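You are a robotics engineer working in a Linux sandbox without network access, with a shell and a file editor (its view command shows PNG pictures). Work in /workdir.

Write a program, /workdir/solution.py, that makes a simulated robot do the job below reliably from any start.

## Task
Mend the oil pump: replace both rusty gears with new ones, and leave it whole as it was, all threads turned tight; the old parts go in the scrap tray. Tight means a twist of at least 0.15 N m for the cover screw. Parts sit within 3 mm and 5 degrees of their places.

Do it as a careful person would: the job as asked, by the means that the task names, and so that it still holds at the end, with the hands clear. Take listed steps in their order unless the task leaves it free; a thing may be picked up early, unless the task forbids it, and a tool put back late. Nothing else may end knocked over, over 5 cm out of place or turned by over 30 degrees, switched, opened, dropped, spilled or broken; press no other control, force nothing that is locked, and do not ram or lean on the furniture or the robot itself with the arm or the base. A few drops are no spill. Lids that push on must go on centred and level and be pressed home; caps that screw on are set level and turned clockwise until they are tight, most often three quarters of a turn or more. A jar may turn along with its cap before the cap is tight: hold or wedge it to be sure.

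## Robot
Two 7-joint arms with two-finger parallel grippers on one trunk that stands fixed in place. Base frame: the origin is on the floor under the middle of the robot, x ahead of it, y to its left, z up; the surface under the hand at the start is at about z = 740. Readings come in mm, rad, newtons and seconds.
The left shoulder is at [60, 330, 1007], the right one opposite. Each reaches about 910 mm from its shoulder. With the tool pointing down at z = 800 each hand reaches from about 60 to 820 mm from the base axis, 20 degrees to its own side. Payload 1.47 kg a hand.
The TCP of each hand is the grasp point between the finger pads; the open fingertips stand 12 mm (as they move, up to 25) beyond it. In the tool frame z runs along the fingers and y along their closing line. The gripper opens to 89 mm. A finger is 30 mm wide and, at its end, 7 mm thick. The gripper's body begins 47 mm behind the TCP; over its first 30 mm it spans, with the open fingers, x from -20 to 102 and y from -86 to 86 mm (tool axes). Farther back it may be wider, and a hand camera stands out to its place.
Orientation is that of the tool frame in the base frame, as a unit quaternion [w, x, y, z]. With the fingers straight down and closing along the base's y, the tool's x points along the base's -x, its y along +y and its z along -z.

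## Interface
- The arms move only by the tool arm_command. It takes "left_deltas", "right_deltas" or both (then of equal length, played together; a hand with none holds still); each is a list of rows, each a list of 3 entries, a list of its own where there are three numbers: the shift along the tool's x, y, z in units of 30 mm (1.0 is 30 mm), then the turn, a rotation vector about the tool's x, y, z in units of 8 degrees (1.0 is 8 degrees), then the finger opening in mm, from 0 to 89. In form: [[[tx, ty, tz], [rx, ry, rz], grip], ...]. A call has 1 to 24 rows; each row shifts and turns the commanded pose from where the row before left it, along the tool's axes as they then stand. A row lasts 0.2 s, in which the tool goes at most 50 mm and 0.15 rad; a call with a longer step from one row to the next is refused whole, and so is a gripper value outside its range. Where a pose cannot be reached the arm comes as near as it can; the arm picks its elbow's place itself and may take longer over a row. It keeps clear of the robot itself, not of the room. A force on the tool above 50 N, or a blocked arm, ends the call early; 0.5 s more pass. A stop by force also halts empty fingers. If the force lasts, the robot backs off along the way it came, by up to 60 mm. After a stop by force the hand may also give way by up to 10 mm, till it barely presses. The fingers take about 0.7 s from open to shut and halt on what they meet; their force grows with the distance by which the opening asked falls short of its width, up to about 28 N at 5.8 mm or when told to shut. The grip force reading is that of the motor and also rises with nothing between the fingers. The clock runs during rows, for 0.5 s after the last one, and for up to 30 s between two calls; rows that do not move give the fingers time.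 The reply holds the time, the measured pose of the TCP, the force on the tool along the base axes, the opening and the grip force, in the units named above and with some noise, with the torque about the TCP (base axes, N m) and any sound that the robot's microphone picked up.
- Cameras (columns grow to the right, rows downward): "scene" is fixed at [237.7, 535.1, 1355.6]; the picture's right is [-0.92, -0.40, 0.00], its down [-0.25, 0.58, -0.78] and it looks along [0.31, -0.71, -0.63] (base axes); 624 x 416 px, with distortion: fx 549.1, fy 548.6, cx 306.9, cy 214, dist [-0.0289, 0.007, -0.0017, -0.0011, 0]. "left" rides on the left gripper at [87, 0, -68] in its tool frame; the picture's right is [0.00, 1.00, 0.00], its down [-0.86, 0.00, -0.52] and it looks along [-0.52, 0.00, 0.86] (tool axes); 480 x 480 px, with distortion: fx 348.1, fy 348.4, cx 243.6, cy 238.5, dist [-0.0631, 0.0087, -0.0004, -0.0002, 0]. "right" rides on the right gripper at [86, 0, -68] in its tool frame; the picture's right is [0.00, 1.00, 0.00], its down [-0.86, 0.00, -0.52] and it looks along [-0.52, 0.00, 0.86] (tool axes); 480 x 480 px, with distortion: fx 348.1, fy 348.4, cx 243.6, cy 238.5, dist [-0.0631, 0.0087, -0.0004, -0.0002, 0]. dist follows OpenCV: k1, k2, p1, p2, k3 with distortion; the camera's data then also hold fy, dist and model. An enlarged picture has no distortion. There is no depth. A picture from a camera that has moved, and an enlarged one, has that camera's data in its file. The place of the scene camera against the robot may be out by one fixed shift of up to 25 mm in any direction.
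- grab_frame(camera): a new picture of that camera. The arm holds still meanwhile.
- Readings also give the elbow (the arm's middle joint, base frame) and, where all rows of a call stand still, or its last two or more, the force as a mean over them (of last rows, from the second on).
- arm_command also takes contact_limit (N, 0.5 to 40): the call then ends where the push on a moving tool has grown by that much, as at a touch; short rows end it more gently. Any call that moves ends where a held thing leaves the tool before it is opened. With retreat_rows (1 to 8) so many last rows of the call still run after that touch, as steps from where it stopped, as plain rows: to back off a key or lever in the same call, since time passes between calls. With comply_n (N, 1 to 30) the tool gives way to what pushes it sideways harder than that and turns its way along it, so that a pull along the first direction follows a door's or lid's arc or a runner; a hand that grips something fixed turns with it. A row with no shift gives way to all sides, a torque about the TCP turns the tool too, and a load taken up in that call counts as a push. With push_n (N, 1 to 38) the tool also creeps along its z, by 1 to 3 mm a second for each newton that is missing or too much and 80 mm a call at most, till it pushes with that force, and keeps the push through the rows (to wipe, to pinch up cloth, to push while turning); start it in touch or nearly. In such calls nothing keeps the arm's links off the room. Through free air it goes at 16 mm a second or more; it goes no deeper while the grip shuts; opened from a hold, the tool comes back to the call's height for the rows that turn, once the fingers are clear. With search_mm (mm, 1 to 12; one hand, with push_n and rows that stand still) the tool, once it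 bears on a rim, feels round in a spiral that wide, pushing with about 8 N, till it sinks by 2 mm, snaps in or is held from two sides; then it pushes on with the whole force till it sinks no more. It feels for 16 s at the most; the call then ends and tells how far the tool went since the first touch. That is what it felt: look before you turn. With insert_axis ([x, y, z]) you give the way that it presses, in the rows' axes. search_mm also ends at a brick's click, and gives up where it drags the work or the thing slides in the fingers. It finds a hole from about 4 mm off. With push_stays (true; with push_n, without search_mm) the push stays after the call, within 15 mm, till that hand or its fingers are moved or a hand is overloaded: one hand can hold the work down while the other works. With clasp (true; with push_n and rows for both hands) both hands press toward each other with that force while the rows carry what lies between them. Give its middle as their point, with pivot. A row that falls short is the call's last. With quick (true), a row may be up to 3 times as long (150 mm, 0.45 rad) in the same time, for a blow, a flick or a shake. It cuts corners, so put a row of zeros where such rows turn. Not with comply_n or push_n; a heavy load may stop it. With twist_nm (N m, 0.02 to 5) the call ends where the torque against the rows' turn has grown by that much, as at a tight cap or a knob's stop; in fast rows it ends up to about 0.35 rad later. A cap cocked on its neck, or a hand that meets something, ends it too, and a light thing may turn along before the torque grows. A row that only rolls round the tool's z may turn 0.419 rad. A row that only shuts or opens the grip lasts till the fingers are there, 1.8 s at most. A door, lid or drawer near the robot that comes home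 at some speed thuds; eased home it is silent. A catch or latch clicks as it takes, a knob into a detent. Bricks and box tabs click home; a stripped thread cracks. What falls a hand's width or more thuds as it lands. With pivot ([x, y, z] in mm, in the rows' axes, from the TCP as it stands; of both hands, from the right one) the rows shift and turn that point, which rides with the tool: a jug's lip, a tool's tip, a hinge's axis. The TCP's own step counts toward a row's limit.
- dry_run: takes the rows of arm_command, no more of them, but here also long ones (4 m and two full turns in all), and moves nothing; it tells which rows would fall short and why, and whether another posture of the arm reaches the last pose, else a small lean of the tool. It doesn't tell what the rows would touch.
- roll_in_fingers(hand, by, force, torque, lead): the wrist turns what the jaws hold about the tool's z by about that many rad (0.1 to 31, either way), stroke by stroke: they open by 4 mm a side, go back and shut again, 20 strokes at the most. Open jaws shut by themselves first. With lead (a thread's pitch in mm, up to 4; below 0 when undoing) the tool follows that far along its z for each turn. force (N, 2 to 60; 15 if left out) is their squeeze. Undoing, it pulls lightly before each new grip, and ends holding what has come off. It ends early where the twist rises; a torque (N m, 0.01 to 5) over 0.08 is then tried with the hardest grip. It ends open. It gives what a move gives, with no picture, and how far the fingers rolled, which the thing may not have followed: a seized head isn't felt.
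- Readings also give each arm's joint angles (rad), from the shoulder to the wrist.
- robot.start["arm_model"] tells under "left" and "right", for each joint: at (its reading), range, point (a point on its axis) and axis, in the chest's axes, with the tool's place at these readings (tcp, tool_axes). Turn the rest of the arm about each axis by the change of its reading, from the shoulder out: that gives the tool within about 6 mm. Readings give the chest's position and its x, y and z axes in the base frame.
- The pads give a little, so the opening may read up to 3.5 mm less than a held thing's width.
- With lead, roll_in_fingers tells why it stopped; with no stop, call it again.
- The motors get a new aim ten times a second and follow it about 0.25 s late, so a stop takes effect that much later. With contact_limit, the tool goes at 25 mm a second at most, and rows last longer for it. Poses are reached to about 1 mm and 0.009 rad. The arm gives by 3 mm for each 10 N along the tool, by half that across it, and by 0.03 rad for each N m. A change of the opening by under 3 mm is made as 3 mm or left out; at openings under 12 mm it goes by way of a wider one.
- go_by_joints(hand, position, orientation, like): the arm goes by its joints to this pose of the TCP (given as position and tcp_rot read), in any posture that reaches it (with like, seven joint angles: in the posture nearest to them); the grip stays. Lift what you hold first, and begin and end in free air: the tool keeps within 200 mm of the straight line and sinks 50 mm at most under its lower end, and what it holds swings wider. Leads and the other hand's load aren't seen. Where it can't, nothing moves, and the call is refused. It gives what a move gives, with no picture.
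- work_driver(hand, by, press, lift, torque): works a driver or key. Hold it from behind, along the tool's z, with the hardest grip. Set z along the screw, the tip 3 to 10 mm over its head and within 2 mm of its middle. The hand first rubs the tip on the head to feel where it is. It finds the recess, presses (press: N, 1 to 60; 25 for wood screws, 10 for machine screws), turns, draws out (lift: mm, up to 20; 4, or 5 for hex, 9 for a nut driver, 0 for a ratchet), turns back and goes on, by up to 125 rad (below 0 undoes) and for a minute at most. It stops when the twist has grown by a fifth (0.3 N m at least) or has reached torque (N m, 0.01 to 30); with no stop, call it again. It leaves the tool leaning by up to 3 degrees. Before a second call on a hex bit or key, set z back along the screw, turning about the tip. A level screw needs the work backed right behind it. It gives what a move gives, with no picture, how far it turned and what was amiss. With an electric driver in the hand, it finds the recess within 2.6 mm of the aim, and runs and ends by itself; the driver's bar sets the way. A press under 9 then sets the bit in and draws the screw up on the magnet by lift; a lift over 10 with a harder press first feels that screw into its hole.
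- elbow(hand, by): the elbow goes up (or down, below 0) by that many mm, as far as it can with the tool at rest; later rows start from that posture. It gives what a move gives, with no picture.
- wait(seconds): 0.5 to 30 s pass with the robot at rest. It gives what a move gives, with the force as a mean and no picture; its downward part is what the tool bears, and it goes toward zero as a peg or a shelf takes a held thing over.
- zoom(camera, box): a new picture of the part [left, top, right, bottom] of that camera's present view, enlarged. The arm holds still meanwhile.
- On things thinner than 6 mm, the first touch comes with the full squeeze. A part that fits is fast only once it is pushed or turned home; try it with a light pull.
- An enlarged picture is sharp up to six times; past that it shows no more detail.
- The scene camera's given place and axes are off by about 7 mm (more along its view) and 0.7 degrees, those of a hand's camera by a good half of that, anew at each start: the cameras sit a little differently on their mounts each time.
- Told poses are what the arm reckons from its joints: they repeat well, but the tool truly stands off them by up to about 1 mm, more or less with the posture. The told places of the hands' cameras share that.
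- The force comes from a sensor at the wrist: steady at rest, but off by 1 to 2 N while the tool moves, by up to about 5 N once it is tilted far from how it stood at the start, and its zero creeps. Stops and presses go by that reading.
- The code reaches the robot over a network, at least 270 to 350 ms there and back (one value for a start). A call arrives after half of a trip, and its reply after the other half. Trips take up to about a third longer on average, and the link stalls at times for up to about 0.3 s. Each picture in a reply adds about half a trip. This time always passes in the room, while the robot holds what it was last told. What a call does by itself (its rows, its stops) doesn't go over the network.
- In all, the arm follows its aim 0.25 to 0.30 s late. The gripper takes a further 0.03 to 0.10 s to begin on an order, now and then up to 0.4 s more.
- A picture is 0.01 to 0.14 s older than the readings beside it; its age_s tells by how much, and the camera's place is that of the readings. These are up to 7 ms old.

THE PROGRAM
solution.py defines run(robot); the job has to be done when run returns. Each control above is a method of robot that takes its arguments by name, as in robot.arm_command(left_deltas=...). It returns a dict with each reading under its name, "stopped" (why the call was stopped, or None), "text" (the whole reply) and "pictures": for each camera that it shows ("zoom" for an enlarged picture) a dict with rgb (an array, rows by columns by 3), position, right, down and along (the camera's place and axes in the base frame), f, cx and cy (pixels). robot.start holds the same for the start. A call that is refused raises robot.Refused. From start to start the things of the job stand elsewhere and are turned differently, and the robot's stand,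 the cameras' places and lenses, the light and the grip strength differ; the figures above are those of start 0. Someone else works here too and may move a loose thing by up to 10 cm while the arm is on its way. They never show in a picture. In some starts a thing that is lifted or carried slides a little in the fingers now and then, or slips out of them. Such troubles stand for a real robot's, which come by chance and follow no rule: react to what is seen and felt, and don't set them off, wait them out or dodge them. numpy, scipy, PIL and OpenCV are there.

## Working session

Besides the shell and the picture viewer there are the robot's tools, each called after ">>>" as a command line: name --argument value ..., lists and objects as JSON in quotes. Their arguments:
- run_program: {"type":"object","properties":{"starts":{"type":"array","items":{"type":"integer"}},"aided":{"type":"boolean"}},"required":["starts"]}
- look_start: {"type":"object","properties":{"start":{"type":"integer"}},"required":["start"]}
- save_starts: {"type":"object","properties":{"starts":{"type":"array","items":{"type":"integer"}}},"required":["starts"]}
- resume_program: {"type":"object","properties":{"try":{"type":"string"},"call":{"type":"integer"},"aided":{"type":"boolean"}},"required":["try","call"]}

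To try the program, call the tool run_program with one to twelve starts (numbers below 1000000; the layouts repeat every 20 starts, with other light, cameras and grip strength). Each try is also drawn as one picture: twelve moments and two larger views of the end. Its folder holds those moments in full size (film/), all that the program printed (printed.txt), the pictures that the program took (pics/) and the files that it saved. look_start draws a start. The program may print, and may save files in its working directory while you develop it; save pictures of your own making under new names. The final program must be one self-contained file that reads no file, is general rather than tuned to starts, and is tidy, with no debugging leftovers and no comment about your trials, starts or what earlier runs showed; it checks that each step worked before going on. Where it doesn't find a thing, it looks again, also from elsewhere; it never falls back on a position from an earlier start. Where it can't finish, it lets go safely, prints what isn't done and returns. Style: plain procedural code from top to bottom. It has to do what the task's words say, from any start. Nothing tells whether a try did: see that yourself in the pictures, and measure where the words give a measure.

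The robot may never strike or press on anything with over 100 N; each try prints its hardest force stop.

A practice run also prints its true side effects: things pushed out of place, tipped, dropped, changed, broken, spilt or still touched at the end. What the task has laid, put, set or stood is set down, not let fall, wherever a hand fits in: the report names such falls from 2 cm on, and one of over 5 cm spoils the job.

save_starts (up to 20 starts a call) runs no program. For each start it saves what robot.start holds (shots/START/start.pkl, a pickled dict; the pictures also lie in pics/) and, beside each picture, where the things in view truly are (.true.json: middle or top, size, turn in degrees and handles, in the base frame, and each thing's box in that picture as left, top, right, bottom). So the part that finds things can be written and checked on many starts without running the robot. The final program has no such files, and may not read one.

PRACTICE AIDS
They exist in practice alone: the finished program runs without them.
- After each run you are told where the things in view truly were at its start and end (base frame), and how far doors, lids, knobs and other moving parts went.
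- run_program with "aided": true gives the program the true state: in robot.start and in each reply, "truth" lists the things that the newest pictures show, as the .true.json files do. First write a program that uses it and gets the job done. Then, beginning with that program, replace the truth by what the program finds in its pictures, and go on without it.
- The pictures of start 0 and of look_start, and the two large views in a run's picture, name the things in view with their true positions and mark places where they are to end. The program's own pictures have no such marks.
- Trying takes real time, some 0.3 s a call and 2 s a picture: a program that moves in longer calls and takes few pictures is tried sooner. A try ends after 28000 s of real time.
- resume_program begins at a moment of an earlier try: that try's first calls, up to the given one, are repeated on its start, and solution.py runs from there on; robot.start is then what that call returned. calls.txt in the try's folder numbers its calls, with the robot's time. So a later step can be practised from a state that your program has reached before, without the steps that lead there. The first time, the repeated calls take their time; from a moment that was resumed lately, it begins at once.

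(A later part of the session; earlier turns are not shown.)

>>> run_program --starts '[1,4,7,10]' --aided true

```text
start 1: the program ran to its end; ended at 416 s after 201 calls; force stops 0; side effects: op key is still touched; picture: runs/020_start1/film.png
truly, at the start (base frame, mm): new gear middle [516.0, 70.0, 764.0], turned -173.0 degrees; new gear middle [698.0, -70.0, 764.0], turned 180.0 degrees; wear plate middle [600.0, 80.0, 799.0], turned -90.0 degrees; pump cover middle [600.0, 80.0, 817.0], turned -90.0 degrees; cover screw middle [600.0, 124.0, 806.0], turned -90.0 degrees; cover screw middle [600.0, 36.0, 806.0], turned -90.0 degrees; scrap tray top [589.0, 287.0, 744.0], turned -75.0 degrees; hex key middle [452.0, -98.0, 788.0], turned -96.0 degrees; key block middle [452.0, -98.0, 760.0], turned -96.0 degrees; gear block middle [590.0, -95.0, 755.0], turned -90.0 degrees; scrap tray middle [589.0, 287.0, 755.0], turned -75.0 degrees
truly, at the end (base frame, mm): new gear middle [516.0, 70.0, 764.0], turned -173.0 degrees; new gear middle [426.0, 134.0, 764.0], turned -150.0 degrees; wear plate middle [600.0, 80.0, 799.0], turned -90.0 degrees; pump cover middle [600.0, 80.0, 817.0], turned -90.0 degrees; cover screw middle [600.0, 124.0, 814.0], turned 118.0 degrees; cover screw middle [600.0, 36.0, 806.0], turned -90.0 degrees; scrap tray top [589.0, 287.0, 744.0], turned -75.0 degrees; hex key middle [607.0, 44.0, 860.0], turned -120.0 degrees; gear block middle [590.0, -95.0, 755.0], turned -90.0 degrees; key block middle [452.0, -97.0, 760.0], turned -96.0 degrees; scrap tray middle [589.0, 287.0, 755.0], turned -75.0 degrees; leaflet middle [873.0, 197.0, 873.0], turned -93.0 degrees
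63 [599.6, 79.7, 739.2] yaw -90.5 tilt 0.0 n   0.0s
 400.0 #193         truth [('wear plate', [600.0, 80.0, 799.0], -90.0, 0), ('pump cover', [600.0, 80.0, 817.0], -90.0, 0)]
 400.0 #193    sight_screw  HEAD pic [43] share 0.90 [599.8, 124.4, 833.2] yaw -0.0 tilt 0.0 n   23.0s
 400.0 #193         truth [('cover screw', [600.0, 124.0, 814.0], 118.0, 0), ('pump cover', [600.0, 80.0, 817.0], -90.0, 0)]
 400.0 #193    sight_screw rise 7.4 roll 48 hold [ 0.   0.3 75.4]
 400.0 #193 == step 10 undo_screw (1,) real 860
 405.2 #197    measure_hold  KEY pic [44, 45] share 0.47 [601.8, 36.2, 855.0] yaw -147.3 tilt 1.8 n [-2.53, -0.26, -0.04, 0.19, -0.65, -0.31]  0.3s
 405.2 #197         truth [('hex key', [610.0, 41.0, 895.0], -148.0, 2), ('cover screw', [600.0, 36.0, 806.0], -90.0, 0)]
 405.2 #197    measure_pump  PUMP_COVERED pic [44] share 0.69 [601.2, 80.3, 737.5] yaw -90.3 tilt 0.0 n   0.0s
 405.2 #197         truth [('wear plate', [600.0, 80.0, 799.0], -90.0, 0), ('pump cover', [600.0, 80.0, 817.0], -90.0, 0)]
 405.2 #197    sight_screw  HEAD pic [45] share 0.91 [600.8, 35.9, 823.7] yaw 0.0 tilt 0.0 n   14.5s
 405.2 #197         truth [('cover screw', [600.0, 36.0, 806.0], -90.0, 0), ('pump cover', [600.0, 80.0, 817.0], -90.0, 0)]
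 405.2 #197    sight_screw rise -0.4 roll 88 hold [-2.5  0.1 75.3]
 416.1 #201    press_home key calls 4 off [ 1.8 -0.8  2. ] tip [ 2.  -0.5  2. ] lean 0.0 F [-3.   1.7 14.6]
Traceback (most recent call last):
  File "solution.py", line 1570, in run
    _run(robot)
    ~~~~^^^^^^^
  File "solution.py", line 1405, in run
    while steps and attempt(*steps[0][1:]):
                    ~~~~~~~^^^^^^^^^^^^^^^
  File "solution.py", line 1551, in attempt
    ok = _attempt(step, *a)
  File "solution.py", line 1363, in attempt
    step(*arguments)
    ~~~~^^^^^^^^^^^^
  File "solution.py", line 1225, in undo_screw
    set_key_in(goal)
    ~~~~~~~~~~^^^^^^
  File "solution.py", line 1193, in set_key_in
    press_home(goal, 1.8, 8, 10)
    ~~~~~~~~~~^^^^^^^^^^^^^^^^^^
  File "solution.py", line 1531, in press_home
    try: _press_home(goal, *a)
         ~~~~~~~~~~~^^^^^^^^^^
  File "solution.py", line 1046, in press_home
    move(raised(nudged(goal, shift), tool()[0][2] - goal[0][2] + 3))
                ~~~~~~^^^^^^^^^^^^^
  File "solution.py", line 285, in nudged
    x, y, yaw, z, lean_x, lean_y = np.r_[numbers, 0, 0, 0][:6]
    ^^^^^^^^^^^^^^^^^^^^^^^^^^^^
ValueError: not enough values to unpack (expected 6, got 5)

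 416.1 #201 END real 903

start 4: the program ran to its end; ended at 521 s after 261 calls; force stops 0; side effects: none; picture: runs/020_start4/film.png
truly, at the start (base frame, mm): new gear middle [453.0, 45.0, 764.0], turned -66.0 degrees; new gear middle [526.0, -76.0, 757.0], turned -91.0 degrees; wear plate middle [550.0, 80.0, 799.0], turned -90.0 degrees; pump cover middle [550.0, 80.0, 817.0], turned -90.0 degrees; cover screw middle [550.0, 124.0, 806.0], turned -90.0 degrees; cover screw middle [550.0, 36.0, 806.0], turned -90.0 degrees; scrap tray top [467.0, 259.0, 744.0], turned -119.0 degrees; hex key middle [409.0, -63.0, 788.0], turned -102.0 degrees; key block middle [409.0, -63.0, 760.0], turned -102.0 degrees; scrap tray middle [467.0, 259.0, 755.0], turned -119.0 degrees; gear block middle [609.0, -91.0, 755.0], turned -89.0 degrees
truly, at the end (base frame, mm): new gear middle [453.0, 45.0, 764.0], turned -66.0 degrees; new gear middle [526.0, -76.0, 757.0], turned -91.0 degrees; wear plate middle [550.0, 80.0, 799.0], turned -90.0 degrees; pump cover middle [550.0, 80.0, 817.0], turned -90.0 degrees; cover screw middle [550.0, 124.0, 806.0], turned -90.0 degrees; cover screw middle [550.0, 36.0, 806.0], turned -90.0 degrees; scrap tray top [467.0, 259.0, 744.0], turned -119.0 degrees; gear block middle [609.0, -91.0, 755.0], turned -89.0 degrees; leaflet middle [859.0, 20.0, 873.0], turned -93.0 degrees; hex key middle [409.0, -63.0, 788.0], turned -102.0 degrees; key block middle [409.0, -63.0, 760.0], turned -102.0 degrees; scrap tray middle [467.0, 259.0, 755.0], turned -119.0 degrees; rod flange nut middle [440.0, 510.0, 746.0], turned -73.0 degrees; copper bearing shell middle [528.0, 490.0, 760.0], turned 180.0 degrees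; funnel middle [1120.0, -50.0, 1006.0], turned 0.0 degrees; silver bearing shell middle [572.0, 490.0, 760.0], turned 180.0 degrees
 760.4] yaw 73.5 tilt 46.0 n  [(1, 0.1), (46, 0.1), (88, 0.1), (123, 0.09), (177, 0.08), (90, 0.1)] 2.1s
 397.9 #204         truth [('leaflet', [859.0, 20.0, 873.0], -93.0, 0), ('cover screw', [550.0, 124.0, 806.0], -90.0, 0)]
 417.9 #211    match_gear  GEAR pic [65, 66] share 0.16 [729.4, -26.6, 758.4] yaw 178.4 tilt 90.1 n  [(0, 0.1), (46, 0.15), (91, 0.12), (124, 0.12), (178, 0.09), (90, 0.16)] 2.3s
 417.9 #211         truth [('gear block', [609.0, -91.0, 755.0], -89.0, 0), ('leaflet', [859.0, 20.0, 873.0], -93.0, 0)]
Setback: the new gear 2 is not to be seen.
 438.9 #223    match_gear  GEAR pic [69, 70] share 0.41 [526.1, -75.0, 755.9] yaw -78.6 tilt 93.1 n  [(1, 0.25), (41, 0.26), (93, 0.41), (125, 0.31), (178, 0.18), (92, 0.35)] 2.0s
 438.9 #223         truth [('new gear', [526.0, -76.0, 757.0], -91.0, 90), ('gear block', [609.0, -91.0, 755.0], -89.0, 0)]
 450.2 #229    match_gear  GEAR pic [71, 72] share 0.13 [676.4, -76.5, 757.5] yaw 7.6 tilt 90.3 n  [(1, 0.08), (45, 0.09), (90, 0.1), (125, 0.09), (178, 0.09), (90, 0.13)] 2.1s
 450.2 #229         truth [('gear block', [609.0, -91.0, 755.0], -89.0, 0), ('new gear', [526.0, -76.0, 757.0], -91.0, 90)]
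 468.4 #236    match_gear  GEAR pic [73, 74] share 0.13 [889.3, 278.9, 756.1] yaw 19.6 tilt 125.0 n  [(1, 0.1), (43, 0.1), (90, 0.07), (125, 0.13), (179, 0.08), (91, 0.07)] 2.2s
 468.4 #236         truth [('leaflet', [859.0, 20.0, 873.0], -93.0, 0), ('cover screw', [550.0, 124.0, 806.0], -90.0, 0)]
Setback: the new gear 2 is not to be seen.
 489.4 #248    match_gear  GEAR pic [77, 78] share 0.38 [524.4, -78.5, 756.0] yaw -87.0 tilt 91.1 n  [(2, 0.26), (45, 0.29), (91, 0.38), (124, 0.29), (179, 0.26), (91, 0.32)] 1.9s
 489.4 #248         truth [('new gear', [526.0, -76.0, 757.0], -91.0, 90), ('gear block', [609.0, -91.0, 755.0], -89.0, 0)]
 502.6 #254    match_gear  GEAR pic [79, 80] share 0.11 [884.5, 276.4, 756.7] yaw 20.1 tilt 125.6 n  [(2, 0.08), (43, 0.08), (91, 0.08), (126, 0.11), (179, 0.09), (90, 0.08)] 1.8s
 502.6 #254         truth [('leaflet', [859.0, 20.0, 873.0], -93.0, 0), ('cover screw', [550.0, 124.0, 806.0], -90.0, 0)]
 520.3 #261    match_gear  GEAR pic [81, 82] share 0.12 [708.4, -16.8, 757.8] yaw -32.7 tilt 124.5 n  [(1, 0.1), (43, 0.1), (90, 0.1), (124, 0.12), (178, 0.09), (89, 0.08)] 1.7s
 520.3 #261         truth [('gear block', [609.0, -91.0, 755.0], -89.0, 0), ('cover screw', [550.0, 36.0, 806.0], -90.0, 0)]
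Setback: the new gear 2 is not to be seen.
HALT
 520.3 #261 END real 873

start 7: the program ran to its end; ended at 209 s after 102 calls; force stops 0; side effects: op key is still touched; picture: runs/020_start7/film.png
truly, at the start (base frame, mm): new gear middle [634.0, -312.0, 757.0], turned 85.0 degrees; new gear middle [683.0, -144.0, 764.0], turned -164.0 degrees; wear plate middle [600.0, -20.0, 799.0], turned -90.0 degrees; pump cover middle [600.0, -20.0, 817.0], turned -90.0 degrees; cover screw middle [600.0, 24.0, 806.0], turned -90.0 degrees; cover screw middle [600.0, -64.0, 806.0], turned -90.0 degrees; scrap tray top [500.0, 162.0, 744.0], turned -55.0 degrees; hex key middle [437.0, -229.0, 788.0], turned -86.0 degrees; key block middle [437.0, -229.0, 760.0], turned -86.0 degrees; gear block middle [576.0, -225.0, 755.0], turned -115.0 degrees; scrap tray middle [500.0, 162.0, 755.0], turned -55.0 degrees
truly, at the end (base frame, mm): new gear middle [423.0, -75.0, 764.0], turned 156.0 degrees; new gear middle [683.0, -144.0, 764.0], turned -164.0 degrees; wear plate middle [600.0, -20.0, 799.0], turned -90.0 degrees; pump cover middle [600.0, -20.0, 817.0], turned -90.0 degrees; cover screw middle [600.0, 24.0, 806.0], turned -90.0 degrees; cover screw middle [600.0, -64.0, 806.0], turned -90.0 degrees; scrap tray top [500.0, 162.0, 744.0], turned -55.0 degrees; hex key middle [545.0, -54.0, 908.0], turned -86.0 degrees; gear block middle [576.0, -225.0, 755.0], turned -115.0 degrees; key block middle [437.0, -229.0, 760.0], turned -86.0 degrees; scrap tray middle [500.0, 162.0, 755.0], turned -55.0 degrees; leaflet middle [857.0, -44.0, 873.0], turned -94.0 degrees; rod flange nut middle [490.0, 410.0, 746.0], turned -73.0 degrees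; rod flange nut middle [490.0, 470.0, 746.0], turned -90.0 degrees; copper bearing shell middle [578.0, 390.0, 760.0], turned 180.0 degrees
25.9 #61    measure_hold  GEAR pic [18] share 0.89 [427.1, -73.3, 790.9] yaw 53.8 tilt 43.8 n [1.22, 0.14, 2.08, -0.03, 0.68, 0.18]  0.3s
 125.9 #61         truth [('new gear', [427.0, -74.0, 793.0], 148.0, 43), ('hex key', [437.0, -229.0, 788.0], -86.0, 0)]
 131.4 #64    rest_on at [413. -80. 776.] dz -1.7 lean 31
 143.8 #70    match_gear  GEAR pic [19, 20] share 0.75 [422.5, -74.4, 758.8] yaw 53.7 tilt 44.1 n  [(2, 0.29), (44, 0.75), (90, 0.34), (133, 0.56), (179, 0.25), (89, 0.26)] 1.9s
 143.8 #70         truth [('new gear', [423.0, -74.0, 761.0], 147.0, 44), ('key block', [437.0, -229.0, 760.0], -86.0, 0)]
 150.6 #73    measure_loose new gear 1 GEAR pic [21] share 0.75 [423.5, -74.3, 759.7] yaw 53.7 tilt 44.1 n   0.1s
 150.6 #73         truth [('new gear', [423.0, -74.0, 761.0], 147.0, 44), ('key block', [437.0, -229.0, 760.0], -86.0, 0)]
 158.3 #76    take new gear 1 by right opening 56 w 35.6 lean 0 hold [ 1.9 -0.  16.3]
 162.7 #79    measure_hold  GEAR pic [22] share 0.92 [426.1, -73.2, 793.2] yaw 47.5 tilt 0.1 n [-0.45, 0.03, 2.59, -0.23, 0.17, 0.64]  0.4s
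 162.7 #79         truth [('new gear', [425.0, -74.0, 795.0], 156.0, 1), ('hex key', [437.0, -229.0, 788.0], -86.0, 0)]
 168.4 #82    rest_on at [412. -81. 777.] dz -2.0 lean 44
 182.0 #89    match_gear  GEAR pic [23, 24] share 0.84 [422.6, -75.0, 762.1] yaw 47.4 tilt 0.1 n  [(0, 0.84), (42, 0.31), (91, 0.27), (123, 0.28), (179, 0.5), (91, 0.27)] 1.8s
 182.0 #89         truth [('new gear', [423.0, -75.0, 764.0], 156.0, 0), ('key block', [437.0, -229.0, 760.0], -86.0, 0)]
 182.0 #89 == step 7 stand_new_gear ('new gear 2',) real 305
 182.0 #89 == step 8 take_key () real 305
 189.2 #92    measure_loose key KEY pic [25] share 0.93 [436.5, -229.4, 743.2] yaw -86.0 tilt 0.0 n   0.0s
 189.2 #92         truth [('key block', [437.0, -229.0, 760.0], -86.0, 0), ('hex key', [437.0, -229.0, 788.0], -86.0, 0)]
 196.7 #95    take key by right opening 40 w 15.6 lean 0 hold [ 0.2  0.  70.2]
 196.7 #95 == step 9 undo_screw (-1,) real 325
Setback: the right hand did not get to its goal (it fell short).
Setback: the right hand did not get to its goal (it fell short).
Setback: the right hand did not get to its goal (it fell short).
Setback: the right hand did not get to its goal (it fell short).
Setback: the right hand did not get to its goal (it fell short).
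Setback: the right hand did not get to its goal (it fell short).
Setback: the right hand did not get to its goal (it fell short).
HALT
 208.9 #102 END real 355

start 10: the program ran to its end; ended at 409 s after 204 calls; force stops 0; side effects: op key is still touched; picture: runs/020_start10/film.png
truly, at the start (base frame, mm): new gear middle [629.0, -396.0, 764.0], turned -104.0 degrees; new gear middle [700.0, -294.0, 764.0], turned -23.0 degrees; wear plate middle [600.0, -120.0, 799.0], turned -90.0 degrees; pump cover middle [600.0, -120.0, 817.0], turned -90.0 degrees; cover screw middle [600.0, -76.0, 806.0], turned -90.0 degrees; cover screw middle [600.0, -164.0, 806.0], turned -90.0 degrees; scrap tray top [679.0, 31.0, 744.0], turned -84.0 degrees; hex key middle [443.0, -379.0, 788.0], turned -114.0 degrees; key block middle [443.0, -379.0, 760.0], turned -114.0 degrees; scrap tray middle [679.0, 31.0, 755.0], turned -84.0 degrees; gear block middle [590.0, -295.0, 755.0], turned -90.0 degrees; copper bearing shell middle [578.0, 290.0, 760.0], turned 180.0 degrees; silver bearing shell middle [622.0, 290.0, 760.0], turned 180.0 degrees; shell board middle [600.0, 325.0, 751.0], turned -180.0 degrees; short wrist pin middle [600.0, 365.0, 757.0], turned -90.0 degrees
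truly, at the end (base frame, mm): new gear middle [629.0, -396.0, 764.0], turned -104.0 degrees; new gear middle [700.0, -294.0, 764.0], turned -23.0 degrees; wear plate middle [600.0, -120.0, 799.0], turned -90.0 degrees; pump cover middle [600.0, -120.0, 817.0], turned -90.0 degrees; cover screw middle [600.0, -76.0, 814.0], turned 144.0 degrees; cover screw middle [600.0, -164.0, 806.0], turned -90.0 degrees; scrap tray top [679.0, 31.0, 744.0], turned -84.0 degrees; hex key middle [439.0, -387.0, 822.0], turned -115.0 degrees; key block middle [442.0, -378.0, 760.0], turned -114.0 degrees; gear block middle [590.0, -295.0, 755.0], turned -90.0 degrees; rod flange nut middle [490.0, 370.0, 746.0], turned -90.0 degrees
hare 0.91 [599.9, -76.2, 832.9] yaw -0.0 tilt 0.0 n   12.2s
 383.5 #191         truth [('cover screw', [600.0, -76.0, 814.0], 144.0, 0), ('pump cover', [600.0, -120.0, 817.0], -90.0, 0)]
 383.5 #191    sight_screw rise 7.6 roll 90 hold [-3.2 -0.  72.8]
 389.8 #193    press_home key calls 2 off [-0.1  0.3 -1.3] tip [-0.1  0.3 -1.3] lean 0.0 F [-0.6  0.1  3.3]
 391.1 #194    STOP stopped in row 3 (right hand): the torque grew by the amount asked; the commanded pose is now the measured one
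 393.4 #196    unwind from -0.52 roll 117.2 w 27.7 to 0.00 roll 91.8 calls 2
 401.2 #200    measure_hold  KEY pic [40] share 0.45 [440.0, -379.9, 796.8] yaw -112.9 tilt 0.3 n [-2.34, -0.04, -1.78, -0.07, 0.36, -1.01]  0.2s
 401.2 #200         truth [('key block', [442.0, -378.0, 760.0], -114.0, 0), ('hex key', [437.0, -388.0, 839.0], -114.0, 3)]
 401.2 #200    measure_loose key block KEY_BLOCK pic [40] share 0.83 [442.0, -378.3, 736.7] yaw -113.7 tilt 0.0 n   0.0s
 401.2 #200         truth [('key block', [442.0, -378.0, 760.0], -114.0, 0), ('hex key', [437.0, -388.0, 839.0], -114.0, 3)]
 409.3 #204    press_home key calls 4 off [ 0.5 -0.7 33.9] tip [ 1.1 -1.  33.9] lean 0.1 F [-0.5 -0.1  0.9]
Traceback (most recent call last):
  File "solution.py", line 1570, in run
    _run(robot)
    ~~~~^^^^^^^
  File "solution.py", line 1405, in run
    while steps and attempt(*steps[0][1:]):
                    ~~~~~~~^^^^^^^^^^^^^^^
  File "solution.py", line 1551, in attempt
    ok = _attempt(step, *a)
  File "solution.py", line 1363, in attempt
    step(*arguments)
    ~~~~^^^^^^^^^^^^
  File "solution.py", line 1222, in undo_screw
    rise, goal = sight_screw(side, 60)
                 ~~~~~~~~~~~^^^^^^^^^^
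  File "solution.py", line 1514, in g
    r = f(*a, **k)
  File "solution.py", line 1492, in g
    return f(*a, **k)
  File "solution.py", line 1168, in sight_screw
    stow_key()
    ~~~~~~~~^^
  File "solution.py", line 1265, in stow_key
    press_home(goal(), 7, 4, 5)
    ~~~~~~~~~~^^^^^^^^^^^^^^^^^
  File "solution.py", line 1531, in press_home
    try: _press_home(goal, *a)
         ~~~~~~~~~~~^^^^^^^^^^
  File "solution.py", line 1046, in press_home
    move(raised(nudged(goal, shift), tool()[0][2] - goal[0][2] + 3))
                ~~~~~~^^^^^^^^^^^^^
  File "solution.py", line 285, in nudged
    x, y, yaw, z, lean_x, lean_y = np.r_[numbers, 0, 0, 0][:6]
    ^^^^^^^^^^^^^^^^^^^^^^^^^^^^
ValueError: not enough values to unpack (expected 6, got 5)

 409.3 #204 END real 898
```

```bash
cd /workdir && ls && wc -l src/*.py
```

```text
dev
pics
runs
shots
solution.py
src
start0
v
  161 src/a_geometry.py
  152 src/b_seeing.py
   78 src/c_models.py
   94 src/d_finding.py
  245 src/e_motion.py
  323 src/f_handling.py
  356 src/g_job.py
 1409 total
```

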